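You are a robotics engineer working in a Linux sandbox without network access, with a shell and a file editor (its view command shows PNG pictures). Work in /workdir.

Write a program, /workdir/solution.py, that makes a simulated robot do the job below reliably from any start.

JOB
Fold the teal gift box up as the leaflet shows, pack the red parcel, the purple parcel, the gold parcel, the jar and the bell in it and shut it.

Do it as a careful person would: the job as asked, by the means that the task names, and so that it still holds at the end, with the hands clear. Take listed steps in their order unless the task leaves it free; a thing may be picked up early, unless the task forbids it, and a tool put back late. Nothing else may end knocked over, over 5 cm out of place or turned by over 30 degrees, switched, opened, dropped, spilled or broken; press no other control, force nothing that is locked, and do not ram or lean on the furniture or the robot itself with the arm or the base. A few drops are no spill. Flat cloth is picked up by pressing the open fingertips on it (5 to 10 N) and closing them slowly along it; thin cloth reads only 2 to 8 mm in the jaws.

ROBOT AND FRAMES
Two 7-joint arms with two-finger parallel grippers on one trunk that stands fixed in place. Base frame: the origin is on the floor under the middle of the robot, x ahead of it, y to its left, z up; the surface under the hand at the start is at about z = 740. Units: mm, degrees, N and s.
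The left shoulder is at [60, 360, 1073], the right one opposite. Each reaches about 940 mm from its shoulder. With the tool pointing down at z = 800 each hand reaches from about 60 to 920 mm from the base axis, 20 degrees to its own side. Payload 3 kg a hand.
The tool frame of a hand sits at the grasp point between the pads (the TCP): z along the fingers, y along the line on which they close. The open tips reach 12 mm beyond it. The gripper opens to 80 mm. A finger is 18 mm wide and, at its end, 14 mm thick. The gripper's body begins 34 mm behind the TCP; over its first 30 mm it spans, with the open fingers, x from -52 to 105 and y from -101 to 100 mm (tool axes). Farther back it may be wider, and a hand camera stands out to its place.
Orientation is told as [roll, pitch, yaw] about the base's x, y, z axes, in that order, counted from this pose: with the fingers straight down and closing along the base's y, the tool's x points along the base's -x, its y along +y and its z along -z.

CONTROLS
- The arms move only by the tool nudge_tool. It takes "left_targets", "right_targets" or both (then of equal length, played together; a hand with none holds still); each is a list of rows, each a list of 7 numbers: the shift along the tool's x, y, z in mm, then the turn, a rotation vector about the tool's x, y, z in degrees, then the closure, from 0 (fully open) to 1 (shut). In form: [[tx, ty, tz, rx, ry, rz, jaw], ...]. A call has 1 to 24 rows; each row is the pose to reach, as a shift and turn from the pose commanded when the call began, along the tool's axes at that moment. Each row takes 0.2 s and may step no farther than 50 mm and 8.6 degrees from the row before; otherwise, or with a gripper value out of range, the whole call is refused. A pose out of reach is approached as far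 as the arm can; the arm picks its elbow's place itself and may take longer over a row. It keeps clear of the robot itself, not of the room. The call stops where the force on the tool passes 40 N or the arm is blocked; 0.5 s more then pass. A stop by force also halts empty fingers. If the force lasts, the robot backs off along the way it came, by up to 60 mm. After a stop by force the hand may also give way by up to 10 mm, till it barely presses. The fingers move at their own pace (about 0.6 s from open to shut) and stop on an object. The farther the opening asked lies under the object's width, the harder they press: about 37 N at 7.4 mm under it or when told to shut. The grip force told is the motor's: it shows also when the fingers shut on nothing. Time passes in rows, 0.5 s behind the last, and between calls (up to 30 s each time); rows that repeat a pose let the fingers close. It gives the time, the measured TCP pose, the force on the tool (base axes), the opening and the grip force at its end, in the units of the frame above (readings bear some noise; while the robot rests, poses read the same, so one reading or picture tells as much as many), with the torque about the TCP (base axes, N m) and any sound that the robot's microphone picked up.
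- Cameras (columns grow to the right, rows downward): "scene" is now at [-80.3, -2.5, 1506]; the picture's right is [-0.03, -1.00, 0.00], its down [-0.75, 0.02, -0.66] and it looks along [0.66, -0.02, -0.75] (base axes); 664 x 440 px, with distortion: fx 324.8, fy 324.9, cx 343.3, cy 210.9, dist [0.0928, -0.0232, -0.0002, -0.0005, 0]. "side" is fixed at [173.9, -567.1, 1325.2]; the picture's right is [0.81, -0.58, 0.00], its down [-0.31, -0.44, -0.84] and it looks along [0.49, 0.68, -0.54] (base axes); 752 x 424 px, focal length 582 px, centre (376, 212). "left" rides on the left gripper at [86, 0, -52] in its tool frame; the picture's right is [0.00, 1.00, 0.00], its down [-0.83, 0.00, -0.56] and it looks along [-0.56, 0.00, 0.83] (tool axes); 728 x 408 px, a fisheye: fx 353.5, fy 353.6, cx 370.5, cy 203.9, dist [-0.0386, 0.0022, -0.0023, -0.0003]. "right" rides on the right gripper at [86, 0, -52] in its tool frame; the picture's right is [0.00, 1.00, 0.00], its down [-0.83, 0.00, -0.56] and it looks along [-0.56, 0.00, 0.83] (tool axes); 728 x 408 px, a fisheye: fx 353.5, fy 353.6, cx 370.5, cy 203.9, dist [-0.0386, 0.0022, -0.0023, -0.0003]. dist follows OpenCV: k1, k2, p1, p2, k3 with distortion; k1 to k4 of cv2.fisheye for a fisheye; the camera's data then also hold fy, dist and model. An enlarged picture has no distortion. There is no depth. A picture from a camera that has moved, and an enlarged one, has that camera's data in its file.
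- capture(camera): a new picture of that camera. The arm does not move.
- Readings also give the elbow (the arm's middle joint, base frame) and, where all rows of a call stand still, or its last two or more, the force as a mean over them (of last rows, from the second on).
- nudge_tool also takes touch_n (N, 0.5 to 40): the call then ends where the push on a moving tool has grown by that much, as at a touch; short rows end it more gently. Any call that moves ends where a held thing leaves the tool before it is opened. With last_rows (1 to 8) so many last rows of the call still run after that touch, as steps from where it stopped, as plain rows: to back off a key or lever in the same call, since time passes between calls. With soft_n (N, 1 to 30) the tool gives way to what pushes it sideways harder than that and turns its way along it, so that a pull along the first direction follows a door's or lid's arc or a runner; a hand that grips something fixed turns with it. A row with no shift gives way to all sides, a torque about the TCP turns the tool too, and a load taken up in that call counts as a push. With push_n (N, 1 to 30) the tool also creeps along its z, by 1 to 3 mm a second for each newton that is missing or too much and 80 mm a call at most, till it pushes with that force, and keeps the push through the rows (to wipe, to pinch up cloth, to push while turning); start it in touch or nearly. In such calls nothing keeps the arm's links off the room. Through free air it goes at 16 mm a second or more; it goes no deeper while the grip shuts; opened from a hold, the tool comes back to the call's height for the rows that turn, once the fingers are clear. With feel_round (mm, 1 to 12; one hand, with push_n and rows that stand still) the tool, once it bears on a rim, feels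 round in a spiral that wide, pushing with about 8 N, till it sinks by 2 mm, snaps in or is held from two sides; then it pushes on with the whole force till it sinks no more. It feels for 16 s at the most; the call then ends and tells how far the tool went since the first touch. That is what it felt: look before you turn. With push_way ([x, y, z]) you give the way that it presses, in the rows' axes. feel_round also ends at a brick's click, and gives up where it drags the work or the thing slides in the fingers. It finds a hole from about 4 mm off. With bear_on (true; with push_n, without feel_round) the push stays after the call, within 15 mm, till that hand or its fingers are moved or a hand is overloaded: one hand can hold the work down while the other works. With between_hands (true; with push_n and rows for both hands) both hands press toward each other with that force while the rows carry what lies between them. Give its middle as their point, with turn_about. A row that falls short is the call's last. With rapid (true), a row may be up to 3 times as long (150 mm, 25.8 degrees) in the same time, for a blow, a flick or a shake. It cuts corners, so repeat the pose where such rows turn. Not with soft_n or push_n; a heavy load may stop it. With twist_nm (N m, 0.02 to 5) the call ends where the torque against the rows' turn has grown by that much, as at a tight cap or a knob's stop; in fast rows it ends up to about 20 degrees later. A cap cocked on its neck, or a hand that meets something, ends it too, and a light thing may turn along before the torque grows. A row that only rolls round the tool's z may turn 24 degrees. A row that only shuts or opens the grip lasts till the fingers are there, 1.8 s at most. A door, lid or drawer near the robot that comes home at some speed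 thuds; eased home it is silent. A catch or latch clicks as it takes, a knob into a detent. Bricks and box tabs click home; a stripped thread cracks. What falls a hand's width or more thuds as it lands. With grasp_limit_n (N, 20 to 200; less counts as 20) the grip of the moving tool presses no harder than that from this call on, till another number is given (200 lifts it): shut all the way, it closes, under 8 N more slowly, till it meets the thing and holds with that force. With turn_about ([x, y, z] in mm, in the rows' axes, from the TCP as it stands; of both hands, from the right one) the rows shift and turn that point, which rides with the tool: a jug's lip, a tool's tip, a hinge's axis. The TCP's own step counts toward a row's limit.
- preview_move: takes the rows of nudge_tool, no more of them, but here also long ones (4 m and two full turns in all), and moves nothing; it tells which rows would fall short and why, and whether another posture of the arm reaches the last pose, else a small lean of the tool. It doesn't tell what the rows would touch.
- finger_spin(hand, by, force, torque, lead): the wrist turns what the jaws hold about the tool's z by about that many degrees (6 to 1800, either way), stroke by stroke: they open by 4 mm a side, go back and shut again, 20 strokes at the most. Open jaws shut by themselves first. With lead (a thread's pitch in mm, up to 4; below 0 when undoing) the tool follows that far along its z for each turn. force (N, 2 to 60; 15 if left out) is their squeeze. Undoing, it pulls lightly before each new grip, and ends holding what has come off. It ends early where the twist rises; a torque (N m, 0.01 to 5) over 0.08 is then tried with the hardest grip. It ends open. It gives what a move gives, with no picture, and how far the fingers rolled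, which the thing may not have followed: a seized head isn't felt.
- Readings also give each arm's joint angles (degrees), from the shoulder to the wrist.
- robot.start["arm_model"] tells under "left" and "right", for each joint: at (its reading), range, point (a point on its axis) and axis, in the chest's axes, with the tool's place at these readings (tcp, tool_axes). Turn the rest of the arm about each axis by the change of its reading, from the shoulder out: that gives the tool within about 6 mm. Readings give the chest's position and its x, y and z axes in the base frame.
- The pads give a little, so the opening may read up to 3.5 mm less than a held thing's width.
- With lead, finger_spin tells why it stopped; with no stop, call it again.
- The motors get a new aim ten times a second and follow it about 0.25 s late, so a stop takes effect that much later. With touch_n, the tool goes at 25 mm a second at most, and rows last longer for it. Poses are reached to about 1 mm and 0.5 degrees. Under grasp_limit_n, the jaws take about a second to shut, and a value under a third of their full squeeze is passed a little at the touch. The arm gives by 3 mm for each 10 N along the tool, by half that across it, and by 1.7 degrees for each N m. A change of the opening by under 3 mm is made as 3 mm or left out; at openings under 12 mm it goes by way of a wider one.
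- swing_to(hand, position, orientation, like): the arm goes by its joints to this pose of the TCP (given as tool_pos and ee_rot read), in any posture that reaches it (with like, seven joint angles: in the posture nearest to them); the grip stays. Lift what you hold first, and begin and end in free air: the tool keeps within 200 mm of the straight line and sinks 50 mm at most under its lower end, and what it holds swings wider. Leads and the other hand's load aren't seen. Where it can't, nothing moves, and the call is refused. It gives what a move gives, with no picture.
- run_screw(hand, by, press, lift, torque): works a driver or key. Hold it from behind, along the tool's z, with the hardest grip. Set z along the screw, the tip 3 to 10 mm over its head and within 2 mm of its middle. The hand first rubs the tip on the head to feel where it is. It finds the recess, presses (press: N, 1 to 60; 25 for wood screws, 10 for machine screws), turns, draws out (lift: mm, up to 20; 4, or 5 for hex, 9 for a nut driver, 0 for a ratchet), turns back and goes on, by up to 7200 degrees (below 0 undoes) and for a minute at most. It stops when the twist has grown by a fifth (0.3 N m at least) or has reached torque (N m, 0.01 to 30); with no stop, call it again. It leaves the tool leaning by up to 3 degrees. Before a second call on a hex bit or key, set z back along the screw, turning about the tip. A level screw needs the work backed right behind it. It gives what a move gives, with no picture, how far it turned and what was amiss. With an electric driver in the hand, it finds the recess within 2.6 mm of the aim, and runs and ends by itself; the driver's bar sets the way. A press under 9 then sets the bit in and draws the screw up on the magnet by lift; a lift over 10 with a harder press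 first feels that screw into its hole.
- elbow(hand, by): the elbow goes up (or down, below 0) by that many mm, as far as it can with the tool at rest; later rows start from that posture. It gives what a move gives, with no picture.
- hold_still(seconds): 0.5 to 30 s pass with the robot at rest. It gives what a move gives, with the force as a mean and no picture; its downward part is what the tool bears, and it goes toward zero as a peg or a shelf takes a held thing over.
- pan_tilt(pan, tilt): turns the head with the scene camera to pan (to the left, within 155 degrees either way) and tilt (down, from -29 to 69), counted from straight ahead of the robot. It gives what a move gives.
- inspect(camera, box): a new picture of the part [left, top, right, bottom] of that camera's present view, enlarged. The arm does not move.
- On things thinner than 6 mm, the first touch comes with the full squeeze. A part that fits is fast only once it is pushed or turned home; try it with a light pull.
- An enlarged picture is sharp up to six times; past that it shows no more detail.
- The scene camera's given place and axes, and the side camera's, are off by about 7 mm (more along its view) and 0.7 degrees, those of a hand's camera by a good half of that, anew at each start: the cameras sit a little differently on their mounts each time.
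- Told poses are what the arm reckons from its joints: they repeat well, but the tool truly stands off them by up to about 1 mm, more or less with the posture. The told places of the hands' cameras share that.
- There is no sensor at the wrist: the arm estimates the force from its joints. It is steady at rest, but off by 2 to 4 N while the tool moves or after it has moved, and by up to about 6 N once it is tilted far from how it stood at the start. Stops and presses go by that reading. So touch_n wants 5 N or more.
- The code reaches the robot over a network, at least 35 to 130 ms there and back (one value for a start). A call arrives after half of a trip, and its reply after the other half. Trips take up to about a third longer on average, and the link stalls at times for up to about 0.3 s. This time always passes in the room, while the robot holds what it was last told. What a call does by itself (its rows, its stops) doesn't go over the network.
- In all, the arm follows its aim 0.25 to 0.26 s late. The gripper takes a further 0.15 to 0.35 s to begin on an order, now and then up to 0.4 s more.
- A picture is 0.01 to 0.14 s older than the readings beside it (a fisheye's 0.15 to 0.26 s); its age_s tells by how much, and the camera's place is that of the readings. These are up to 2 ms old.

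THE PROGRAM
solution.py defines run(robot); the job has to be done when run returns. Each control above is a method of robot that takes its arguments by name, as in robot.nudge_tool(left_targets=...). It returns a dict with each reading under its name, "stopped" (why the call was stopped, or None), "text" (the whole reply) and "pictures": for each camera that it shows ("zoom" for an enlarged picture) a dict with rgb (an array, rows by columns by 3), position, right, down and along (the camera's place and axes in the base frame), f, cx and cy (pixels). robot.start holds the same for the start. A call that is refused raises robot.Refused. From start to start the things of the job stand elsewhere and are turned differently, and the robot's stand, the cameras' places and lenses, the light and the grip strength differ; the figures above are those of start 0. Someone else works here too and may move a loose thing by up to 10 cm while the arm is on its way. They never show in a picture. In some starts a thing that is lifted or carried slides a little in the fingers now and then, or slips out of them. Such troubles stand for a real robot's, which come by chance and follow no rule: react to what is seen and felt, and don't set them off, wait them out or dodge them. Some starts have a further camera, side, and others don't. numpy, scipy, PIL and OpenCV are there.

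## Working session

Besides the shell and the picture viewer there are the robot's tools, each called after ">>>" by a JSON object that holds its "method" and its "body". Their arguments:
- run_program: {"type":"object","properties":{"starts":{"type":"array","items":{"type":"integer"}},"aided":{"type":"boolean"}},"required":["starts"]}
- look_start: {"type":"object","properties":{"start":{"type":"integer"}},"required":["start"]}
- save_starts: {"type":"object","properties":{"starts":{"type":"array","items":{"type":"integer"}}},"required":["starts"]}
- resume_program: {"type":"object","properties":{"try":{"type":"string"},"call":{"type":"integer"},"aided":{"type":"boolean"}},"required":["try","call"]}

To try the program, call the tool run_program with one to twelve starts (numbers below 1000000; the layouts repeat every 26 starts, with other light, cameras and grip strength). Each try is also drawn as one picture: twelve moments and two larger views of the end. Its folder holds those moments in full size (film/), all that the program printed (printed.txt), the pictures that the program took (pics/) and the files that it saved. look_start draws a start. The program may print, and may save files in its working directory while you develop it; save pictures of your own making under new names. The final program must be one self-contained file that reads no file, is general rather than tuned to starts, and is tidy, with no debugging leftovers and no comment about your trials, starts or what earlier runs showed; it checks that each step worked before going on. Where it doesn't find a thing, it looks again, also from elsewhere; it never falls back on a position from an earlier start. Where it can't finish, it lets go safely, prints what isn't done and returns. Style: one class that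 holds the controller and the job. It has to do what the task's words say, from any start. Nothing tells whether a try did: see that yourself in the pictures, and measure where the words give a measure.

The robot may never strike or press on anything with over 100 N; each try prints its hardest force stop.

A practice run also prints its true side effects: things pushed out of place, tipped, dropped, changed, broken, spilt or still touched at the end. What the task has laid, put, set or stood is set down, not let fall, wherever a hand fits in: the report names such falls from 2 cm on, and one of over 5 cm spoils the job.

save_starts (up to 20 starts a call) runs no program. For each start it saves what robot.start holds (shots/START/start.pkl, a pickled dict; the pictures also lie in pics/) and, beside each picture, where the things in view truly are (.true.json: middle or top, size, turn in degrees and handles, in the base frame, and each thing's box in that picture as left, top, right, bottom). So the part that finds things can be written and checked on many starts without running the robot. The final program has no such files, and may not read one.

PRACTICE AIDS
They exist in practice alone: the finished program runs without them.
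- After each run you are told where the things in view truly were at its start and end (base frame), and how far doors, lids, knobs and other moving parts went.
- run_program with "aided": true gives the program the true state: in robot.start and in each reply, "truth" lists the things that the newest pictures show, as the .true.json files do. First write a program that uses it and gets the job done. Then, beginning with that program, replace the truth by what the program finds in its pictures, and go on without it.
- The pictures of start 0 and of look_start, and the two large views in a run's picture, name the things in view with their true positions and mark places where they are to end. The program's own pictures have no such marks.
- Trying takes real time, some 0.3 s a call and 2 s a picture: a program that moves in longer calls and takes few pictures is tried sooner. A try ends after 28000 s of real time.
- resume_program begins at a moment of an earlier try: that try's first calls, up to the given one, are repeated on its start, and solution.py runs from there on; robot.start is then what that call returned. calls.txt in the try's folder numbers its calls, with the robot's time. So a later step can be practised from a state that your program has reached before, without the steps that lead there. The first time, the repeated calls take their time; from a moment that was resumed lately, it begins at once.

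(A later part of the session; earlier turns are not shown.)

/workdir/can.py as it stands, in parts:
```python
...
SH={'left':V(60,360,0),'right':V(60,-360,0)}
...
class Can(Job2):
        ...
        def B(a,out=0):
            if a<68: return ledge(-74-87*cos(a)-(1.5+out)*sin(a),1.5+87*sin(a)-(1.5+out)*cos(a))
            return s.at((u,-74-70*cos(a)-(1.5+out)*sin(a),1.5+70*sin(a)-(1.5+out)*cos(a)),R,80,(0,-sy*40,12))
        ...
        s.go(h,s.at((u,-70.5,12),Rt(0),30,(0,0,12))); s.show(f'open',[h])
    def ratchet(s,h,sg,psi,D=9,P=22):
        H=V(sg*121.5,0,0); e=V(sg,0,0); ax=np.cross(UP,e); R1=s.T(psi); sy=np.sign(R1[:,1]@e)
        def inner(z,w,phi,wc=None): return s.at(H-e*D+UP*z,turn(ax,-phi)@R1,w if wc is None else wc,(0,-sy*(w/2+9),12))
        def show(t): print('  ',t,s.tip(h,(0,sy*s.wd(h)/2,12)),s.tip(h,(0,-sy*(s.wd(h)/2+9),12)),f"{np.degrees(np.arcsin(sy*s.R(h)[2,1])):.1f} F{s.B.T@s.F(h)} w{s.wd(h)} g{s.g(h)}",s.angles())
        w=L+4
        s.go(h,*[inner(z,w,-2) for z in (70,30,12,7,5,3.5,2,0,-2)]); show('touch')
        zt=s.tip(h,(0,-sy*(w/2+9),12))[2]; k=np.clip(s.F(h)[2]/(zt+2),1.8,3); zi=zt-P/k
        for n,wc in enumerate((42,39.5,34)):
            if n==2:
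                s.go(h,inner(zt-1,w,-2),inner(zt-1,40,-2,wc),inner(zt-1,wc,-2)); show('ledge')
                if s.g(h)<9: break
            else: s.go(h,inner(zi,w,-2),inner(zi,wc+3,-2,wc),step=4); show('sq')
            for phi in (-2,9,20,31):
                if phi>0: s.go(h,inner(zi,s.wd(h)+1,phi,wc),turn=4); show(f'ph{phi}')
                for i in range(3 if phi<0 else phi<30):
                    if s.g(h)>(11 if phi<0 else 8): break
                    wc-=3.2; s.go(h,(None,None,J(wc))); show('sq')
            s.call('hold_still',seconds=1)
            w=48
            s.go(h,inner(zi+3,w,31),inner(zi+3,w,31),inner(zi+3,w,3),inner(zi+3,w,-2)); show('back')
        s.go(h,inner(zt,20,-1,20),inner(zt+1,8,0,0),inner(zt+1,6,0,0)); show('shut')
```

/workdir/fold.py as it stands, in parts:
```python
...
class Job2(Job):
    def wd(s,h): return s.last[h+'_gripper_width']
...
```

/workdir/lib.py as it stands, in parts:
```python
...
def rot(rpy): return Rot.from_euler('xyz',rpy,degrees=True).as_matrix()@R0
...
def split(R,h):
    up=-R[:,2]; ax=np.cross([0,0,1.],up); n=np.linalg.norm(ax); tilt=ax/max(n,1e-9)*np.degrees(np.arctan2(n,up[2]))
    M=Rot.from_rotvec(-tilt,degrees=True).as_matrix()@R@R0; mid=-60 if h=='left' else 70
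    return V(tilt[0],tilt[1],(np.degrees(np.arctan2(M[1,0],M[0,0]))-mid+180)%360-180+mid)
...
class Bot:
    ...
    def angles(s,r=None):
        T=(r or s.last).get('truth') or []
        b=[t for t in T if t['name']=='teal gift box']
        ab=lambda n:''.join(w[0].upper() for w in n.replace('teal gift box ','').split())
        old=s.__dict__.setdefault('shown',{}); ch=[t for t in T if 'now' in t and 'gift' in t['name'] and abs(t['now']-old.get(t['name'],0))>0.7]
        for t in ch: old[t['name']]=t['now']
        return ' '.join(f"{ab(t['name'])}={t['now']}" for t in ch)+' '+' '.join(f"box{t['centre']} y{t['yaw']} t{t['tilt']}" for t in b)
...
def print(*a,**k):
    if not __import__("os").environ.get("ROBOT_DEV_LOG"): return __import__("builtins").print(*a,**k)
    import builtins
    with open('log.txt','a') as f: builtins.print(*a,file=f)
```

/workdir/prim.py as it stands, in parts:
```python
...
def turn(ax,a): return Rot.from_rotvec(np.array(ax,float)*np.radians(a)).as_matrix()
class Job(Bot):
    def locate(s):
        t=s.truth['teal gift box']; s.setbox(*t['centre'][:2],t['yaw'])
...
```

>>> {"method": "run_program", "body": {"starts": [13,20], "aided": true}}

```text
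start 13: the program ran to its end; ended at 20 s after 10 calls; force stops 1, the hardest at 42 N; side effects: wish box left side is still touched; picture: runs/039_start13/film.png
truly, at the start (base frame, mm): teal gift box middle [402.0, 179.0, 741.0], turned 19.0 degrees; red parcel middle [299.0, -54.0, 757.0], turned -152.0 degrees; teal gift box inside top [401.0, 180.0, 743.0], turned 19.0 degrees; purple parcel middle [625.0, -159.0, 757.0], turned -20.0 degrees; gold parcel middle [253.0, -198.0, 757.0], turned 94.0 degrees; jar middle [460.0, -80.0, 756.0], turned -15.0 degrees; bell middle [456.0, -173.0, 757.0], turned 2.0 degrees; wooden elephant middle [514.0, -452.0, 791.0], turned -86.0 degrees; red saddle middle [398.0, -345.0, 760.0], turned -5.0 degrees; wish box leaflet middle [716.0, 140.0, 873.0], turned -91.0 degrees; teal gift box right front ear middle [570.0, 132.0, 741.0], turned to -0.0 degrees (shut 90.0, open 0.0); teal gift box right side middle [538.0, 226.0, 741.0], turned to 0.0 degrees (shut 90.0, open 0.0); red wheel with axle middle [398.0, -470.0, 768.0], turned -69.0 degrees; teal gift box front wall middle [433.0, 87.0, 741.0], turned to -0.0 degrees (shut 90.0, open 0.0); teal gift box wall top middle [441.0, 63.0, 741.0], turned to -0.0 degrees (shut 90.0, open 0.0); teal gift box inner wall middle [450.0, 39.0, 741.0], turned to 0.0 degrees (shut 90.0, open 0.0)
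truly, at the end (base frame, mm): teal gift box middle [406.0, 181.0, 741.0], turned 19.0 degrees; red parcel middle [299.0, -54.0, 757.0], turned -152.0 degrees; teal gift box inside top [406.0, 183.0, 743.0], turned 19.0 degrees; purple parcel middle [625.0, -159.0, 757.0], turned -20.0 degrees; gold parcel middle [253.0, -198.0, 757.0], turned 94.0 degrees; jar middle [460.0, -80.0, 756.0], turned -15.0 degrees; bell middle [456.0, -173.0, 757.0], turned 2.0 degrees; teal gift box left side middle [270.0, 134.0, 742.0], turned to 2.5 degrees (shut 90.0, open 0.0); teal gift box left back ear middle [239.0, 225.0, 743.0], turned to 0.2 degrees (shut 90.0, open 0.0); teal gift box left front ear middle [303.0, 41.0, 742.0], turned to 0.0 degrees (shut 90.0, open 0.0); teal gift box front wall middle [438.0, 90.0, 742.0], turned to 0.0 degrees (shut 90.0, open 0.0); teal gift box back wall middle [374.0, 273.0, 741.0], turned to 0.0 degrees (shut 90.0, open 0.0); teal gift box wall top middle [446.0, 66.0, 742.0], turned to -0.0 degrees (shut 90.0, open 0.0); teal gift box left lid wing middle [217.0, 318.0, 742.0], turned to 0.1 degrees (shut 90.0, open 0.0); teal gift box inner wall middle [455.0, 42.0, 742.0], turned to -0.0 degrees (shut 90.0, open 0.0); teal gift box lid middle [345.0, 359.0, 742.0], turned to -0.0 degrees (shut 90.0, open 0.0)
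truly, parts that move: teal gift box right front ear turns from 90 (shut) to 0 (open) degrees: -0 at the start, -0 to -0 on the way, -0 at the end; teal gift box right side turns from 90 (shut) to 0 (open) degrees: 0 at the start, 0 to 0 on the way, 0 at the end; teal gift box front wall turns from 90 (shut) to 0 (open) degrees: -0 at the start, -0 to 0.1 on the way, 0 at the end; teal gift box wall top turns from 90 (shut) to 0 (open) degrees: -0 at the start, -0 to -0 on the way, -0 at the end; teal gift box inner wall turns from 90 (shut) to 0 (open) degrees: 0 at the start, 0 to 0 on the way, -0 at the end; teal gift box left side turns from 90 (shut) to 0 (open) degrees: 0 at the start, 0 to 10.2 on the way, 2.5 at the end; teal gift box left back ear turns from 90 (shut) to 0 (open) degrees: 0 at the start, 0 to 0.2 on the way, 0.2 at the end; teal gift box left front ear turns from 90 (shut) to 0 (open) degrees: 0 at the start, 0 to 0 on the way, 0 at the end

start 20: the program ran to its end; ended at 6 s after 2 calls; force stops 1, the hardest at 40 N; side effects: wish box is still touched; wish box left side is still touched; picture: runs/039_start20/film.png
truly, at the start (base frame, mm): teal gift box middle [716.0, 222.0, 741.0], turned -1.0 degrees; red parcel middle [679.0, -84.0, 757.0], turned -72.0 degrees; teal gift box inside top [716.0, 223.0, 743.0], turned -1.0 degrees; purple parcel middle [697.0, -227.0, 757.0], turned -68.0 degrees; gold parcel middle [885.0, -185.0, 757.0], turned 151.0 degrees; jar middle [613.0, -191.0, 756.0], turned 149.0 degrees; bell middle [778.0, -214.0, 757.0], turned -80.0 degrees; yellow seat middle [653.0, -345.0, 751.0], turned 3.0 degrees; red saddle middle [748.0, -345.0, 760.0], turned -5.0 degrees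; red wheel with axle middle [668.0, -470.0, 768.0], turned -69.0 degrees; teal gift box left side middle [572.0, 224.0, 741.0], turned to 0.0 degrees (shut 90.0, open 0.0); teal gift box left front ear middle [570.0, 125.0, 741.0], turned to -0.0 degrees (shut 90.0, open 0.0); red wheel with axle middle [748.0, -470.0, 768.0], turned -69.0 degrees; teal gift box front wall middle [714.0, 125.0, 741.0], turned to -0.0 degrees (shut 90.0, open 0.0); teal gift box left back ear middle [574.0, 321.0, 741.0], turned to 0.0 degrees (shut 90.0, open 0.0); teal gift box wall top middle [713.0, 99.0, 741.0], turned to -0.0 degrees (shut 90.0, open 0.0)
truly, at the end (base frame, mm): teal gift box middle [717.0, 222.0, 741.0], turned -1.0 degrees; red parcel middle [679.0, -84.0, 757.0], turned -72.0 degrees; teal gift box inside top [717.0, 224.0, 743.0], turned -1.0 degrees; purple parcel middle [697.0, -227.0, 757.0], turned -68.0 degrees; gold parcel middle [885.0, -185.0, 757.0], turned 151.0 degrees; jar middle [613.0, -191.0, 756.0], turned 149.0 degrees; bell middle [778.0, -214.0, 757.0], turned -80.0 degrees; teal gift box left side middle [573.0, 225.0, 742.0], turned to 0.3 degrees (shut 90.0, open 0.0); teal gift box left back ear middle [575.0, 321.0, 742.0], turned to 0.1 degrees (shut 90.0, open 0.0); teal gift box left front ear middle [572.0, 125.0, 742.0], turned to 0.0 degrees (shut 90.0, open 0.0); teal gift box front wall middle [716.0, 125.0, 742.0], turned to 0.1 degrees (shut 90.0, open 0.0); teal gift box back wall middle [719.0, 319.0, 741.0], turned to 0.0 degrees (shut 90.0, open 0.0); teal gift box wall top middle [715.0, 100.0, 742.0], turned to -0.0 degrees (shut 90.0, open 0.0); teal gift box left lid wing middle [587.0, 416.0, 742.0], turned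 to 0.0 degrees (shut 90.0, open 0.0); teal gift box inner wall middle [715.0, 74.0, 742.0], turned to -0.0 degrees (shut 90.0, open 0.0); teal gift box lid middle [721.0, 410.0, 742.0], turned to -0.0 degrees (shut 90.0, open 0.0)
truly, parts that move: teal gift box left side turns from 90 (shut) to 0 (open) degrees: 0 at the start, 0 to 0.3 on the way, 0.3 at the end; teal gift box left front ear turns from 90 (shut) to 0 (open) degrees: -0 at the start, -0 to -0 on the way, 0 at the end; teal gift box front wall turns from 90 (shut) to 0 (open) degrees: -0 at the start, -0 to 0.1 on the way, 0.1 at the end; teal gift box left back ear turns from 90 (shut) to 0 (open) degrees: 0 at the start, 0 to 0.1 on the way, 0.1 at the end; teal gift box wall top turns from 90 (shut) to 0 (open) degrees: -0 at the start, -0 to -0 on the way, -0 at the end; teal gift box back wall turns from 90 (shut) to 0 (open) degrees: 0 at the start, 0 to 0 on the way, 0 at the end; teal gift box left lid wing turns from 90 (shut) to 0 (open) degrees: 0 at the start, 0 to 0 on the way, 0 at the end; teal gift box inner wall turns from 90 (shut) to 0 (open) degrees: -0 at the start, -0 to -0 on the way, -0 at the end
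```

```bash
cd /workdir; ./q
```

```text
16:27:57
== 039_start13
 touch [-169.9 0.3 1. ] [-113. 0.5 3.4] -2.4 F[ 0.5 3.5 15.8] w47.9 g0.0 box[402, 179, 741] y19.0 t0
 sq [-166.6 -0.6 0.8] [-114.1 -0.4 3.1] -2.5 F[-3.1 4. 22.2] w43.5 g6.2 box[402, 179, 741] y19.0 t0
 sq [-166.1 -0.7 0.7] [-114.6 -0.5 3.1] -2.6 F[-4.8 2.9 21.3] w42.6 g15.7 box[402, 179, 741] y19.0 t0
 ph9 [-164.8 -0.6 9.2] [-114.3 -0.8 2.2] 7.8 F[-8.1 0. 21. ] w42.0 g13.4 LS=10.2 box[403, 179, 741] y19.0 t0
 ph20 [-158.7 -0.4 18. ] [-114.5 -0.7 2.8] 19.0 F[-4.7 0. 21.9] w37.8 g0.0 LS=2.6 box[402, 178, 741] y19.0 t0
 sq [-155.8 -0.8 16.5] [-115.5 -0.7 2.7] 19.0 F[-2.7 -0.4 21.5] w33.6 g0.2 box[402, 178, 741] y19.0 t0
 ph31 [-151.5 -0.7 24.4] [-114.8 -0.9 3.1] 30.2 F[-9.4 0.2 27.6] w33.4 g0.2 box[402, 178, 741] y19.0 t0
 back [-169.3 -0.8 1. ] [-112. -0.7 3.5] -2.5 F[ 0.7 1.4 16.4] w48.3 g0.1 box[405, 180, 741] y19.0 t0
 stopped: stopped in row 2 (left hand): the force on the tool passed its limit at 42 N (the readings are from after the stop)
#10 ABORT: l [-144.1 -0.8 14.4] F[-0.7 -0.4 3. ] w41.6 j[-8, -80, -1, 43] | r [ -99.9 -497.5 286.1] F[-0.2 1.1 0.5] w80.0 j[4, 2, 53, 3] || box[406, 181, 741] y19.0 t0
== 039_start20
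 touch [-169.4 -0.4 1.1] [-112.7 -0.2 3.8] -2.7 F[-2. 1. 16.] w47.7 g0.0 box[716, 222, 741] y-1.0 t0
 stopped: stopped in row 2 (left hand): the force on the tool passed its limit at 40 N (the readings are from after the stop)
#2 ABORT: l [-144.2 0.1 14.7] F[-0.3 0.7 4.5] w41.4 j[6, -14, 15, -65] | r [-101.8 -500.5 280.9] F[-0.3 -0.5 -0.1] w79.9 j[3, 0, 54, 8] || box[717, 222, 741] y-1.0 t0
```

```bash
cd /workdir; cat > tools/tr.py <<'E'
import sys,pickle; sys.path.insert(0,'/workdir')
from lib import *
def load(d):
    f=open(d+'/trace.pkl','rb'); o=[]
    while True:
        try: o.append(pickle.load(f))
        except EOFError: return o
if __name__=='__main__':
    h=sys.argv[2]
    for i,(n,k,r) in enumerate(load(sys.argv[1])):
        if h+'_tool_pos' in r: print(i+1,n[:5],r['time_s'],np.array(r[h+'_tool_pos']),split(rot(r[h+'_ee_rot']),h),np.array(r[h+'_joint angles']).astype(int),np.array(r[h+'_moment'])*1000,r[h+'_gripper_width'],r[h+'_grip_force'])
E
python tools/tr.py runs/039_start13 left; python tools/tr.py runs/038_start0 left | head -7;  python - <<'E'
import sys; sys.path.insert(0,'/workdir/tools')
from tr import *
for n,k,r in load('/workdir/runs/039_start13')[3:5]: print(np.array(k['left_targets'])); print(r['text'][:300])
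E
```

```text
1 nudge 4.3 [263.4 131.7 754. ] [  0.8  -2.3 -70.8] [ 59  18 -20 165 -46  -6  16] [  50. -130.  140.] 47.9 0.0
2 nudge 5.9 [264.7 131.2 753.7] [  0.7  -2.4 -70.7] [ 59  19 -20 164 -46  -6  16] [ 210. -220.  480.] 43.5 6.2
3 nudge 9.5 [264.7 131.1 753.7] [  0.7  -2.5 -70.8] [ 60  19 -21 165 -46  -6  16] [ 200. -270.  400.] 42.6 15.7
4 nudge 10.7 [267.6 132.  758.2] [ -2.5   7.4 -71.2] [  4  19  26 164 -39   4  -1] [ 330. -340.   30.] 42.0 13.4
5 nudge 11.9 [272.7 133.9 763.2] [ -6.1  18.  -71.4] [-23  27  49 161 -29  15 -17] [ 110. -500. -110.] 37.8 0.0
6 nudge 13.2 [273.7 134.  762.4] [ -6.2  18.  -70.9] [-23  27  48 161 -29  15 -17] [ 140. -480.   60.] 33.6 0.2
7 nudge 14.9 [278.4 135.6 766.4] [ -9.7  28.6 -71.2] [-35  36  55 157 -24  27 -26] [  70. -430.  330.] 33.4 0.2
8 hold_ 16.6 [278.5 135.6 766.4] [ -9.8  28.6 -71.1] [-35  36  55 157 -24  27 -26] [  70. -470.  370.] 33.4 0.1
9 nudge 18.6 [264.5 130.9 754. ] [  0.6  -2.4 -70.9] [ 40  19  -7 159 -78   0  41] [160.  50. 480.] 48.3 0.1
10 nudge 19.9 [266.  131.3 754.4] [  0.3  -2.6 -70.8] [ 41  19  -8 159 -80  -1  43] [ -30. -130.  210.] 41.6 2.2
1 nudge 4.4 [422.6 113.2 754.2] [  0.1  -2.6 -85.8] [ 23  25   5 145 -28   8 -29] [ 190. -220.  250.] 47.6 0.1
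2 nudge 6.1 [423.4 112.7 754. ] [  0.1  -2.9 -85.8] [ 24  25   5 145 -28   7 -28] [  90. -110.  250.] 45.1 2.7
3 nudge 7.3 [423.6 112.8 754. ] [  0.1  -2.9 -85.9] [ 24  25   5 145 -28   7 -28] [  60. -240.  150.] 44.8 14.7
4 nudge 8.9 [429.9 112.8 763.4] [ -1.2  16.5 -86.3] [  0  29  28 136  -9  32 -50] [ -40. -520.  -60.] 43.4 9.3
5 nudge 11.3 [434.6 113.  768. ] [ -2.   26.6 -86.2] [ -4  33  31 129  -4  45 -56] [-180. -740.  140.] 42.0 4.4
6 nudge 13.5 [424.7 113.1 823.8] [ -0.1   3.  -85.9] [  2  14  28 146 -12  23 -43] [-230.    0.  120.] 52.9 0.1
7 nudge 15.0 [417.8 183.9 850. ] [-10.   -0.8 -86.1] [-17   2  44 158  25  15 -83] [-80. 150.  40.] 49.8 0.1
[[ 0.   1.2 -1.9  3.7 -0.   0.   0.5]
 [-0.   2.4 -3.8  7.3 -0.   0.   0.5]
 [ 0.   3.6 -5.7 11.  -0.   0.   0.5]]
time_s: 10.7
left_tool_pos: [267.6, 132.0, 758.2]
left_ee_rot: [-7.8, 0.0, -71.2]
left_wrist_force: [-7.7, -2.6, 21.0]
left_moment: [0.33, -0.34, 0.03]
left_gripper_width: 42.0
left_grip_force: 13.4
left_joint angles: [4.9, 19.7, 26.3, 164.1, -39.5, 4.2, -1.4]
left_elbow: [232.0, 309.0, 1346.0]
righ
[[ 0.   1.1 -1.9  3.7  0.  -0.   0.5]
 [-0.   2.1 -3.7  7.3 -0.   0.   0.5]
 [-0.   3.2 -5.6 11.  -0.   0.   0.5]]
time_s: 11.9
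left_tool_pos: [272.7, 133.9, 763.2]
left_ee_rot: [-19.0, 0.0, -71.4]
left_wrist_force: [-4.5, -1.5, 21.9]
left_moment: [0.11, -0.5, -0.11]
left_gripper_width: 37.8
left_grip_force: 0.0
left_joint angles: [-23.9, 27.8, 49.1, 161.6, -29.7, 15.9, -17.4]
left_elbow: [264.1, 382.0, 1327.1]
```

```bash
cd /workdir
python - <<'E'
s=open('can.py').read()
i=s.index("    def ratchet(")
s=s[:i]+'''    def ratchet(s,h,sg,psi,D=9,P=22):
        H=V(sg*121.5,0,0); e=V(sg,0,0); ax=np.cross(UP,e); R1=s.T(psi); sy=np.sign(R1[:,1]@e)
        def inner(z,w,phi,wc=None): return s.at(H-e*D+UP*z,turn(ax,-phi)@R1,w if wc is None else wc,(0,-sy*(w/2+9),12))
        def show(t): print('  ',t,s.tip(h,(0,sy*s.wd(h)/2,12))[::2],s.tip(h,(0,-sy*(s.wd(h)/2+9),12))[::2],f"{np.degrees(np.arcsin(sy*s.R(h)[2,1])):.1f} F{s.B.T@s.F(h)} w{s.wd(h)} g{s.g(h)} t{s.last['time_s']}",np.array(s.last[h+'_joint angles']).astype(int),s.angles())
        w=50
        s.go(h,*[inner(z,w,-2) for z in (70,30,12,7,5,3.5,2,0,-2)]); show('touch')
        zt=s.tip(h,(0,-sy*(w/2+9),12))[2]; k=np.clip(s.F(h)[2]/(zt+2),1.8,3); zi=zt-P/k
        for n,wc in enumerate((43,41.5,33)):
            s.go(h,inner(zt+.3,w,-2),inner(zt+.3,(w+wc)/2,-2,wc),inner(zt+.3,wc,-2)); show('close')
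            if n==2 and s.g(h)<9: break
            s.go(h,inner(zi,wc,-2),inner(zi,wc,-2,wc-3.2),step=4); show('sq'); wc-=3.2
            for phi in (-2,18,31):
                if phi>0: s.go(h,inner(zi,s.wd(h)+1,phi,wc),turn=2.2); show(f'ph{phi}')
                for i in range(2 if phi<0 else phi<30):
                    if s.g(h)>(9 if phi<0 else 7): break
                    wc-=3.2; s.go(h,(None,None,J(wc))); show('sq')
            w=s.wd(h)
            s.go(h,inner(zi,w,31,wc),inner(zi,w,31,wc),inner(zt,w,31,wc),inner(zt+2,w+4,31,49),inner(zt+2,49,31),inner(zt+2,49,-2)); show('back'); w=49
        s.go(h,inner(zt,20,-1,20),inner(zt+1,8,0,0),inner(zt+1,6,0,0)); show('shut')
'''
open('can.py','w').write(s)
E
cat > solution.py <<'E'
import sys,os; sys.path.insert(0,'/workdir'); os.environ['ROBOT_DEV_LOG']='1'
from can import *
def run(robot):
    try: main(Can(robot))
    except Abort: pass
def main(s):
    s.locate()
    s.ratchet('left',-1 if np.linalg.norm((s.W(-140,0,0)-SH['left'])[:2])>440 else 1,-90); s.locate()
E
```

```text
(no output)
```

>>> {"method": "run_program", "body": {"starts": [13,20], "aided": true}}

```text
start 13: the program ran to its end; ended at 20 s after 9 calls; force stops 1, the hardest at 40 N; side effects: wish box right side is still touched; picture: runs/040_start13/film.png
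truly, at the start (base frame, mm): teal gift box middle [402.0, 179.0, 741.0], turned 19.0 degrees; red parcel middle [299.0, -54.0, 757.0], turned -152.0 degrees; teal gift box inside top [401.0, 180.0, 743.0], turned 19.0 degrees; purple parcel middle [625.0, -159.0, 757.0], turned -20.0 degrees; gold parcel middle [253.0, -198.0, 757.0], turned 94.0 degrees; jar middle [460.0, -80.0, 756.0], turned -15.0 degrees; bell middle [456.0, -173.0, 757.0], turned 2.0 degrees; wooden elephant middle [514.0, -452.0, 791.0], turned -86.0 degrees; red saddle middle [398.0, -345.0, 760.0], turned -5.0 degrees; wish box leaflet middle [716.0, 140.0, 873.0], turned -91.0 degrees; teal gift box right front ear middle [570.0, 132.0, 741.0], turned to -0.0 degrees (shut 90.0, open 0.0); teal gift box right side middle [538.0, 226.0, 741.0], turned to 0.0 degrees (shut 90.0, open 0.0); red wheel with axle middle [398.0, -470.0, 768.0], turned -69.0 degrees; teal gift box front wall middle [433.0, 87.0, 741.0], turned to -0.0 degrees (shut 90.0, open 0.0); teal gift box wall top middle [441.0, 63.0, 741.0], turned to -0.0 degrees (shut 90.0, open 0.0); teal gift box inner wall middle [450.0, 39.0, 741.0], turned to 0.0 degrees (shut 90.0, open 0.0)
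truly, at the end (base frame, mm): teal gift box middle [396.0, 177.0, 741.0], turned 19.0 degrees; red parcel middle [299.0, -54.0, 757.0], turned -152.0 degrees; teal gift box inside top [396.0, 179.0, 743.0], turned 19.0 degrees; purple parcel middle [625.0, -159.0, 757.0], turned -20.0 degrees; gold parcel middle [253.0, -198.0, 757.0], turned 94.0 degrees; jar middle [460.0, -80.0, 756.0], turned -15.0 degrees; bell middle [456.0, -173.0, 757.0], turned 2.0 degrees; teal gift box right side middle [533.0, 223.0, 743.0], turned to 2.7 degrees (shut 90.0, open 0.0); teal gift box right back ear middle [502.0, 314.0, 743.0], turned to 0.3 degrees (shut 90.0, open 0.0); teal gift box right front ear middle [565.0, 129.0, 743.0], turned to 0.0 degrees (shut 90.0, open 0.0); teal gift box back wall middle [366.0, 269.0, 742.0], turned to 0.0 degrees (shut 90.0, open 0.0); teal gift box front wall middle [427.0, 86.0, 742.0], turned to 0.1 degrees (shut 90.0, open 0.0); teal gift box right lid wing middle [463.0, 401.0, 742.0], turned to 0.1 degrees (shut 90.0, open 0.0); teal gift box wall top middle [435.0, 61.0, 742.0], turned to -0.0 degrees (shut 90.0, open 0.0); wish box leaflet middle [716.0, 140.0, 873.0], turned -91.0 degrees; teal gift box inner wall middle [443.0, 37.0, 742.0], turned to -0.0 degrees (shut 90.0, open 0.0)
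truly, parts that move: teal gift box right front ear turns from 90 (shut) to 0 (open) degrees: -0 at the start, -0 to -0 on the way, 0 at the end; teal gift box right side turns from 90 (shut) to 0 (open) degrees: 0 at the start, 0 to 21.2 on the way, 2.7 at the end; teal gift box front wall turns from 90 (shut) to 0 (open) degrees: -0 at the start, -0 to 0.1 on the way, 0.1 at the end; teal gift box wall top turns from 90 (shut) to 0 (open) degrees: -0 at the start, -0 to -0 on the way, -0 at the end; teal gift box inner wall turns from 90 (shut) to 0 (open) degrees: 0 at the start, 0 to 0 on the way, -0 at the end; teal gift box right back ear turns from 90 (shut) to 0 (open) degrees: 0 at the start, 0 to 0.3 on the way, 0.3 at the end; teal gift box back wall turns from 90 (shut) to 0 (open) degrees: 0 at the start, 0 to 0.1 on the way, 0 at the end; teal gift box right lid wing turns from 90 (shut) to 0 (open) degrees: 0 at the start, 0 to 0.1 on the way, 0.1 at the end

start 20: the program ran to its end; ended at 36 s after 15 calls; force stops 0; side effects: wish box left side is still touched; picture: runs/040_start20/film.png
truly, at the start (base frame, mm): teal gift box middle [716.0, 222.0, 741.0], turned -1.0 degrees; red parcel middle [679.0, -84.0, 757.0], turned -72.0 degrees; teal gift box inside top [716.0, 223.0, 743.0], turned -1.0 degrees; purple parcel middle [697.0, -227.0, 757.0], turned -68.0 degrees; gold parcel middle [885.0, -185.0, 757.0], turned 151.0 degrees; jar middle [613.0, -191.0, 756.0], turned 149.0 degrees; bell middle [778.0, -214.0, 757.0], turned -80.0 degrees; yellow seat middle [653.0, -345.0, 751.0], turned 3.0 degrees; red saddle middle [748.0, -345.0, 760.0], turned -5.0 degrees; red wheel with axle middle [668.0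, -470.0, 768.0], turned -69.0 degrees; teal gift box left side middle [572.0, 224.0, 741.0], turned to 0.0 degrees (shut 90.0, open 0.0); teal gift box left front ear middle [570.0, 125.0, 741.0], turned to -0.0 degrees (shut 90.0, open 0.0); red wheel with axle middle [748.0, -470.0, 768.0], turned -69.0 degrees; teal gift box front wall middle [714.0, 125.0, 741.0], turned to -0.0 degrees (shut 90.0, open 0.0); teal gift box left back ear middle [574.0, 321.0, 741.0], turned to 0.0 degrees (shut 90.0, open 0.0); teal gift box wall top middle [713.0, 99.0, 741.0], turned to -0.0 degrees (shut 90.0, open 0.0)
truly, at the end (base frame, mm): teal gift box middle [746.0, 222.0, 741.0], turned 0.0 degrees; red parcel middle [679.0, -84.0, 757.0], turned -72.0 degrees; teal gift box inside top [746.0, 223.0, 743.0], turned 0.0 degrees; purple parcel middle [697.0, -227.0, 757.0], turned -68.0 degrees; gold parcel middle [885.0, -185.0, 757.0], turned 151.0 degrees; jar middle [613.0, -191.0, 756.0], turned 149.0 degrees; bell middle [778.0, -214.0, 757.0], turned -80.0 degrees; teal gift box left side middle [603.0, 222.0, 747.0], turned to 15.3 degrees (shut 90.0, open 0.0); teal gift box left back ear middle [604.0, 319.0, 747.0], turned to 0.1 degrees (shut 90.0, open 0.0); teal gift box left front ear middle [603.0, 123.0, 747.0], turned to -0.0 degrees (shut 90.0, open 0.0); teal gift box back wall middle [747.0, 318.0, 742.0], turned to 0.1 degrees (shut 90.0, open 0.0); teal gift box front wall middle [746.0, 125.0, 742.0], turned to 0.3 degrees (shut 90.0, open 0.0); teal gift box left lid wing middle [613.0, 413.0, 742.0], turned to 0.1 degrees (shut 90.0, open 0.0); teal gift box wall top middle [746.0, 99.0, 742.0], turned to -0.0 degrees (shut 90.0, open 0.0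); teal gift box inner wall middle [746.0, 74.0, 742.0], turned to -0.0 degrees (shut 90.0, open 0.0); teal gift box lid middle [747.0, 410.0, 742.0], turned to -0.1 degrees (shut 90.0, open 0.0)
truly, parts that move: teal gift box left side turns from 90 (shut) to 0 (open) degrees: 0 at the start, 0 to 37.6 on the way, 15.3 at the end; teal gift box left front ear turns from 90 (shut) to 0 (open) degrees: -0 at the start, -0 to -0 on the way, -0 at the end; teal gift box front wall turns from 90 (shut) to 0 (open) degrees: -0 at the start, -0 to 0.3 on the way, 0.3 at the end; teal gift box left back ear turns from 90 (shut) to 0 (open) degrees: 0 at the start, 0 to 0.1 on the way, 0.1 at the end; teal gift box wall top turns from 90 (shut) to 0 (open) degrees: -0 at the start, -0 to -0 on the way, -0 at the end; teal gift box back wall turns from 90 (shut) to 0 (open) degrees: 0 at the start, 0 to 0.1 on the way, 0.1 at the end; teal gift box left lid wing turns from 90 (shut) to 0 (open) degrees: 0 at the start, 0 to 0.1 on the way, 0.1 at the end; teal gift box inner wall turns from 90 (shut) to 0 (open) degrees: -0 at the start, -0 to -0 on the way, -0 at the end
```

```bash
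cd /workdir; ./q
```

```text
16:32:38
== 040_start13
 touch [171.9 1. ] [112.6 3.4] -2.3 F[-2.6 2.9 13. ] w50.4 g1.4 t4.2 [ 9 29 4 133 -3 19 -54] box[402, 179, 741] y19.0 t0
 close [164.6 1.6] [112.2 3.3] -1.9 F[ 1.2 -0.8 1. ] w43.5 g0.2 t6.0 [ 10 29 4 134 -3 18 -53] box[401, 178, 741] y19.0 t0
 sq [164.8 0.9] [113.5 3.2] -2.6 F[-3.4 4.7 21.6] w42.4 g10.1 t7.8 [ 9 29 4 133 -3 19 -53] box[401, 178, 741] y19.0 t0
 ph18 [161.9 17.7] [113.8 2.8] 17.2 F[ 0.8 2.9 17. ] w41.4 g6.1 t10.4 [ 42 31 -24 143 -11 -5 -37] RS=21.2 box[401, 178, 741] y19.0 t0
 sq [158.8 16.5] [115.9 3. ] 17.5 F[-1.7 2.2 17.1] w35.9 g0.0 t11.6 [ 43 31 -24 143 -10 -5 -36] RS=4.1 box[403, 178, 741] y19.0 t0
 ph31 [152.7 25.8] [115.3 3.4] 30.9 F[ 5.2 2.4 22.1] w34.6 g0.2 t13.6 [ 66 41 -40 147 0 -20 -33] box[403, 178, 741] y19.0 t0
 back [170.5 3.7] [111.9 5.8] -2.0 F[-1.1 -0.4 0.6] w49.6 g0.2 t16.2 [ 9 29 5 133 -4 18 -52] box[397, 177, 741] y19.0 t0
 close [162.8 1.9] [112.3 3.6] -2.0 F[-0.1 -0.3 1.7] w41.6 g0.1 t17.9 [ 9 29 5 134 -4 18 -52] box[399, 177, 741] y19.0 t0
 stopped: stopped in row 4 (left hand): the force on the tool passed its limit at 40 N (the readings are from after the stop)
#9 ABORT: l [144. -0.2 14.5] F[ 0.9 -1. 3.2] w37.8 j[6, -4, 19, -53] | r [-100.1 -497.4 286.1] F[-0. -0.1 0.9] w80.0 j[4, 2, 53, 3] || RS=2.7 box[398, 177, 741] y19.0 t0
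== 040_start20
 touch [-170.8 0.9] [-112.3 3.7] -2.7 F[-2. -0. 14.5] w49.6 g0.0 t4.6 [ 6 32 6 130 -14 15 -65] box[716, 222, 741] y-1.0 t0
 close [-165. 2.6] [-113.5 4.1] -1.7 F[-1.1 -1.1 2.5] w42.5 g0.0 t5.8 [ 6 32 7 129 -13 17 -66] box[717, 222, 741] y-1.0 t0
 sq [-163.3 1.5] [-112.2 4.1] -2.9 F[-8.5 -0. 21.2] w42.2 g8.8 t7.8 [ 6 32 6 129 -14 15 -65] box[718, 222, 741] y-1.0 t0
 sq [-163.1 1.6] [-112. 4.1] -2.8 F[-7.8 0.1 21.6] w42.2 g16.1 t13.4 [ 6 32 6 129 -14 15 -65] box[718, 222, 741] y-1.0 t0
 ph18 [-159.3 17.9] [-111.7 3.6] 16.7 F[-9.1 1.7 19.9] w40.7 g13.0 t16.1 [ 0 36 13 115 -6 45 -73] LS=21.6 box[719, 222, 741] y-1.0 t0
 ph31 [-153.1 28.6] [-111.3 4.5] 29.9 F[-6. 2.7 22.3] w39.2 g7.6 t18.1 [ 0 43 14 101 -4 65 -75] LS=37.6 box[719, 222, 741] y-1.0 t0
 back [-171.2 3.8] [-112.6 5.9] -2.0 F[ 1.7 1.1 -0.1] w49.6 g0.0 t20.8 [ 5 31 7 130 -14 16 -64] LS=13.5 box[722, 222, 741] y-1.0 t0
 close [-163.5 3.5] [-113.5 5.2] -2.0 F[-3.4 -1.7 4.8] w41.1 g0.0 t22.0 [ 5 32 7 129 -14 17 -65] LS=11.0 box[721, 223, 741] y0.0 t0
 sq [-159.3 1.4] [-112.7 3.9] -3.0 F[-5.6 2.1 19.8] w37.7 g0.8 t23.9 [ 5 32 6 129 -15 15 -64] LS=1.4 box[722, 223, 742] y0.0 t0
 sq [-159. 1.3] [-112.7 3.8] -3.1 F[-4.6 0.7 19.8] w37.4 g9.2 t25.3 [ 5 32 6 129 -15 15 -64] box[722, 223, 742] y0.0 t0
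 ph18 [-156.5 16.9] [-112.5 3.6] 16.8 F[-7.3 1.1 19.1] w37.0 g7.9 t27.9 [ 0 37 14 114 -7 46 -73] LS=21.5 box[723, 223, 741] y0.0 t0
 ph31 [-150.9 27.2] [-111.7 4.5] 30.0 F[-6.8 1.9 21.4] w36.3 g4.7 t30.0 [ 0 43 14 101 -4 66 -75] LS=36.0 box[723, 223, 741] y0.0 t0
 back [-171.1 3.9] [-112.9 6.3] -2.4 F[-0.9 -1.6 4. ] w49.2 g0.0 t32.6 [ 6 31 6 130 -14 16 -65] LS=10.7 box[725, 223, 741] y0.0 t0
 close [-155.3 3.9] [-112.6 5.5] -2.2 F[-2.2 -0.7 6. ] w33.7 g1.6 t34.4 [ 5 32 7 129 -14 17 -65] LS=8.2 box[726, 223, 741] y0.0 t0
 shut [-133.8 9.9] [-107. 10.2] -0.7 F[-5.9 -0.7 12.1] w17.8 g32.4 t35.6 [ 4 33 8 125 -12 21 -67] LS=15.3 box[746, 222, 741] y0.0 t0
```

```bash
cd /workdir
python - <<'E'
s=open('can.py').read()
i=s.index("    def ratchet(")
s=s[:i]+'''    def ratchet(s,h,sg,psi,P=22):
        e=V(sg,0,0); ax=np.cross(UP,e); R1=s.T(psi); sy=np.sign(R1[:,1]@e)
        def inner(z,w,phi,wc=None): return s.at(e*(121.5-D)+UP*z,turn(ax,-phi)@R1,w if wc is None else wc,(0,-sy*(w/2+9),12))
        def show(t): print('  ',t,s.tip(h,(0,sy*s.wd(h)/2,12))[::2],s.tip(h,(0,-sy*(s.wd(h)/2+9),12))[::2],f"{np.degrees(np.arcsin(sy*s.R(h)[2,1])):.1f} F{(s.B.T@s.F(h))[::2]} w{s.wd(h)} g{s.g(h)} t{s.last['time_s']}",np.array(s.last[h+'_joint angles']).astype(int)[[0,2,4,5]],s.angles())
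        def squeeze(wc,g,n):
            for i in range(n):
                if s.g(h)>g: break
                wc-=3.2; s.go(h,(None,None,J(wc)),(None,None,J(wc))); show('sq')
            return wc
        w=51; D=10
        s.go(h,*[inner(z,w,-2) for z in (70,30,12,7,5,3.5,2,0,-2)]); show('touch')
        zt=s.tip(h,(0,-sy*(w/2+9),12))[2]; k=np.clip(s.F(h)[2]/(zt+2),1.8,3); zi=zt-P/k
        for n,(D,wc) in enumerate(((10,44),(14,47),(13,35))):
            s.go(h,inner(zt+.3,w,-2),inner(zt+.3,(w+wc)/2,-2,wc),inner(zt+.3,wc,-2)); show('close')
            if n==2 and s.g(h)<9: break
            s.go(h,inner(zi,wc,-2),inner(zi,wc,-2,wc-3.2),step=4); show('sq')
            wc=squeeze(wc-3.2,12,2)
            seen=s.tip(h,(0,sy*s.wd(h)/2,12))[0]*sg-121.5-(44.5,43.4,41)[n]
            w=s.wd(h)+1
            if n==0: s.go(h,inner(zi,w,31,wc),turn=1.5)
            else:
                for phi in (9,20):
                    s.go(h,inner(zi,s.wd(h),phi,wc),turn=3); show(f'ph{phi}'); wc=squeeze(wc,8,1)
                s.go(h,inner(zi,s.wd(h),31,wc),turn=3)
            show('top'); w=s.wd(h)
            s.go(h,*[inner(zi,w,31,wc)]*3,inner(zt,w,31,wc),inner(zt+2,w+4,31,57),inner(zt+2,57,31),inner(zt+2,57,-2)); show('back'); w=57
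            s.o=s.o+s.B@e*(seen-3); print('   est',s.o)
        s.go(h,inner(zt,20,-1,20),inner(zt+1,8,0,0),inner(zt+1,6,0,0)); show('shut')
'''
open('can.py','w').write(s)
E
cat > solution.py <<'E'
import sys,os; sys.path.insert(0,'/workdir'); os.environ['ROBOT_DEV_LOG']='1'
from can import *
def run(robot):
    try: main(Can(robot))
    except Abort: pass
def main(s):
    s.locate()
    s.ratchet('left',-1,-90); s.locate()
E
```

```text
(no output)
```

>>> {"method": "run_program", "body": {"starts": [16,20], "aided": true}}

```text
start 16: the program ran to its end; ended at 48 s after 16 calls; force stops 0; side effects: wish box left side is still touched; picture: runs/041_start16/film.png
truly, at the start (base frame, mm): teal gift box middle [494.0, 215.0, 741.0], turned -5.0 degrees; red parcel middle [560.0, -41.0, 757.0], turned 110.0 degrees; teal gift box inside top [494.0, 217.0, 743.0], turned -5.0 degrees; purple parcel middle [629.0, -195.0, 757.0], turned 131.0 degrees; gold parcel middle [670.0, -65.0, 757.0], turned -3.0 degrees; jar middle [416.0, -87.0, 756.0], turned 151.0 degrees; bell middle [771.0, -152.0, 757.0], turned -109.0 degrees; teal gift box right side middle [638.0, 203.0, 741.0], turned to 0.0 degrees (shut 90.0, open 0.0); teal gift box right back ear middle [646.0, 299.0, 741.0], turned to 0.0 degrees (shut 90.0, open 0.0); teal gift box right front ear middle [630.0, 104.0, 741.0], turned to -0.0 degrees (shut 90.0, open 0.0); teal gift box back wall middle [502.0, 311.0, 741.0], turned to -0.0 degrees (shut 90.0, open 0.0); wish box leaflet middle [882.0, 186.0, 873.0], turned -94.0 degrees; red saddle middle [548.0, -295.0, 760.0], turned -5.0 degrees; wooden elephant middle [664.0, -402.0, 791.0], turned -86.0 degrees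; teal gift box front wall middle [486.0, 118.0, 741.0], turned to -0.0 degrees (shut 90.0, open 0.0); teal gift box right lid wing middle [643.0, 395.0, 741.0], turned to 0.0 degrees (shut 90.0, open 0.0)
truly, at the end (base frame, mm): teal gift box middle [530.0, 211.0, 741.0], turned -4.0 degrees; red parcel middle [560.0, -41.0, 757.0], turned 110.0 degrees; teal gift box inside top [530.0, 212.0, 743.0], turned -4.0 degrees; purple parcel middle [629.0, -195.0, 757.0], turned 131.0 degrees; gold parcel middle [670.0, -65.0, 757.0], turned -3.0 degrees; jar middle [416.0, -87.0, 756.0], turned 151.0 degrees; bell middle [771.0, -152.0, 757.0], turned -109.0 degrees; teal gift box left side middle [389.0, 222.0, 753.0], turned to 30.6 degrees (shut 90.0, open 0.0); teal gift box left back ear middle [397.0, 317.0, 753.0], turned to 0.1 degrees (shut 90.0, open 0.0); teal gift box left front ear middle [382.0, 123.0, 753.0], turned to 0.0 degrees (shut 90.0, open 0.0); teal gift box back wall middle [538.0, 307.0, 742.0], turned to 0.1 degrees (shut 90.0, open 0.0); teal gift box front wall middle [522.0, 114.0, 742.0], turned to 0.3 degrees (shut 90.0, open 0.0); teal gift box left lid wing middle [411.0, 412.0, 742.0], turned to 0.0 degrees (shut 90.0, open 0.0); teal gift box wall top middle [520.0, 88.0, 742.0], turned to -0.0 degrees (shut 90.0, open 0.0); teal gift box inner wall middle [518.0, 63.0, 742.0], turned to -0.0 degrees (shut 90.0, open 0.0); teal gift box lid middle [545.0, 398.0, 742.0], turned to -0.1 degrees (shut 90.0, open 0.0)
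truly, parts that move: teal gift box right side turns from 90 (shut) to 0 (open) degrees: 0 at the start, 0 to 0 on the way, 0 at the end; teal gift box right back ear turns from 90 (shut) to 0 (open) degrees: 0 at the start, 0 to 0 on the way, 0 at the end; teal gift box right front ear turns from 90 (shut) to 0 (open) degrees: -0 at the start, -0 to -0 on the way, -0 at the end; teal gift box back wall turns from 90 (shut) to 0 (open) degrees: -0 at the start, -0 to 0.1 on the way, 0.1 at the end; teal gift box front wall turns from 90 (shut) to 0 (open) degrees: -0 at the start, -0 to 0.3 on the way, 0.3 at the end; teal gift box right lid wing turns from 90 (shut) to 0 (open) degrees: 0 at the start, 0 to 0 on the way, 0 at the end; teal gift box left side turns from 90 (shut) to 0 (open) degrees: 0.1 at the start, 0 to 55.1 on the way, 30.6 at the end; teal gift box left back ear turns from 90 (shut) to 0 (open) degrees: 0 at the start, 0 to 0.1 on the way, 0.1 at the end

start 20: the program ran to its end; ended at 42 s after 17 calls; force stops 1, the hardest at 40 N; side effects: none; picture: runs/041_start20/film.png
truly, at the start (base frame, mm): teal gift box middle [716.0, 222.0, 741.0], turned -1.0 degrees; red parcel middle [679.0, -84.0, 757.0], turned -72.0 degrees; teal gift box inside top [716.0, 223.0, 743.0], turned -1.0 degrees; purple parcel middle [697.0, -227.0, 757.0], turned -68.0 degrees; gold parcel middle [885.0, -185.0, 757.0], turned 151.0 degrees; jar middle [613.0, -191.0, 756.0], turned 149.0 degrees; bell middle [778.0, -214.0, 757.0], turned -80.0 degrees; yellow seat middle [653.0, -345.0, 751.0], turned 3.0 degrees; red saddle middle [748.0, -345.0, 760.0], turned -5.0 degrees; red wheel with axle middle [668.0, -470.0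, 768.0], turned -69.0 degrees; teal gift box left side middle [572.0, 224.0, 741.0], turned to 0.0 degrees (shut 90.0, open 0.0); teal gift box left front ear middle [570.0, 125.0, 741.0], turned to -0.0 degrees (shut 90.0, open 0.0); red wheel with axle middle [748.0, -470.0, 768.0], turned -69.0 degrees; teal gift box front wall middle [714.0, 125.0, 741.0], turned to -0.0 degrees (shut 90.0, open 0.0); teal gift box left back ear middle [574.0, 321.0, 741.0], turned to 0.0 degrees (shut 90.0, open 0.0); teal gift box wall top middle [713.0, 99.0, 741.0], turned to -0.0 degrees (shut 90.0, open 0.0)
truly, at the end (base frame, mm): teal gift box middle [758.0, 220.0, 741.0], turned 0.0 degrees; red parcel middle [679.0, -84.0, 757.0], turned -72.0 degrees; teal gift box inside top [758.0, 222.0, 743.0], turned 0.0 degrees; purple parcel middle [697.0, -227.0, 757.0], turned -68.0 degrees; gold parcel middle [885.0, -185.0, 757.0], turned 151.0 degrees; jar middle [613.0, -191.0, 756.0], turned 149.0 degrees; bell middle [778.0, -214.0, 757.0], turned -80.0 degrees; teal gift box left side middle [615.0, 221.0, 749.0], turned to 20.4 degrees (shut 90.0, open 0.0); teal gift box left back ear middle [616.0, 317.0, 749.0], turned to 0.1 degrees (shut 90.0, open 0.0); teal gift box left front ear middle [614.0, 122.0, 749.0], turned to -0.0 degrees (shut 90.0, open 0.0); teal gift box back wall middle [759.0, 317.0, 742.0], turned to 0.0 degrees (shut 90.0, open 0.0); teal gift box front wall middle [757.0, 123.0, 742.0], turned to 0.4 degrees (shut 90.0, open 0.0); teal gift box left lid wing middle [625.0, 412.0, 742.0], turned to 0.1 degrees (shut 90.0, open 0.0); teal gift box wall top middle [757.0, 97.0, 742.0], turned to -0.0 degrees (shut 90.0, open 0.0); teal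 gift box inner wall middle [756.0, 72.0, 742.0], turned to -0.0 degrees (shut 90.0, open 0.0); teal gift box lid middle [759.0, 408.0, 742.0], turned to -0.1 degrees (shut 90.0, open 0.0)
truly, parts that move: teal gift box left side turns from 90 (shut) to 0 (open) degrees: 0 at the start, 0 to 53.4 on the way, 20.4 at the end; teal gift box left front ear turns from 90 (shut) to 0 (open) degrees: -0 at the start, -0 to -0 on the way, -0 at the end; teal gift box front wall turns from 90 (shut) to 0 (open) degrees: -0 at the start, -0 to 0.4 on the way, 0.4 at the end; teal gift box left back ear turns from 90 (shut) to 0 (open) degrees: 0 at the start, 0 to 0.1 on the way, 0.1 at the end; teal gift box wall top turns from 90 (shut) to 0 (open) degrees: -0 at the start, -0 to -0 on the way, -0 at the end; teal gift box back wall turns from 90 (shut) to 0 (open) degrees: 0 at the start, 0 to 0.1 on the way, 0 at the end; teal gift box left lid wing turns from 90 (shut) to 0 (open) degrees: 0 at the start, 0 to 0.1 on the way, 0.1 at the end; teal gift box inner wall turns from 90 (shut) to 0 (open) degrees: -0 at the start, -0 to -0 on the way, -0 at the end
```

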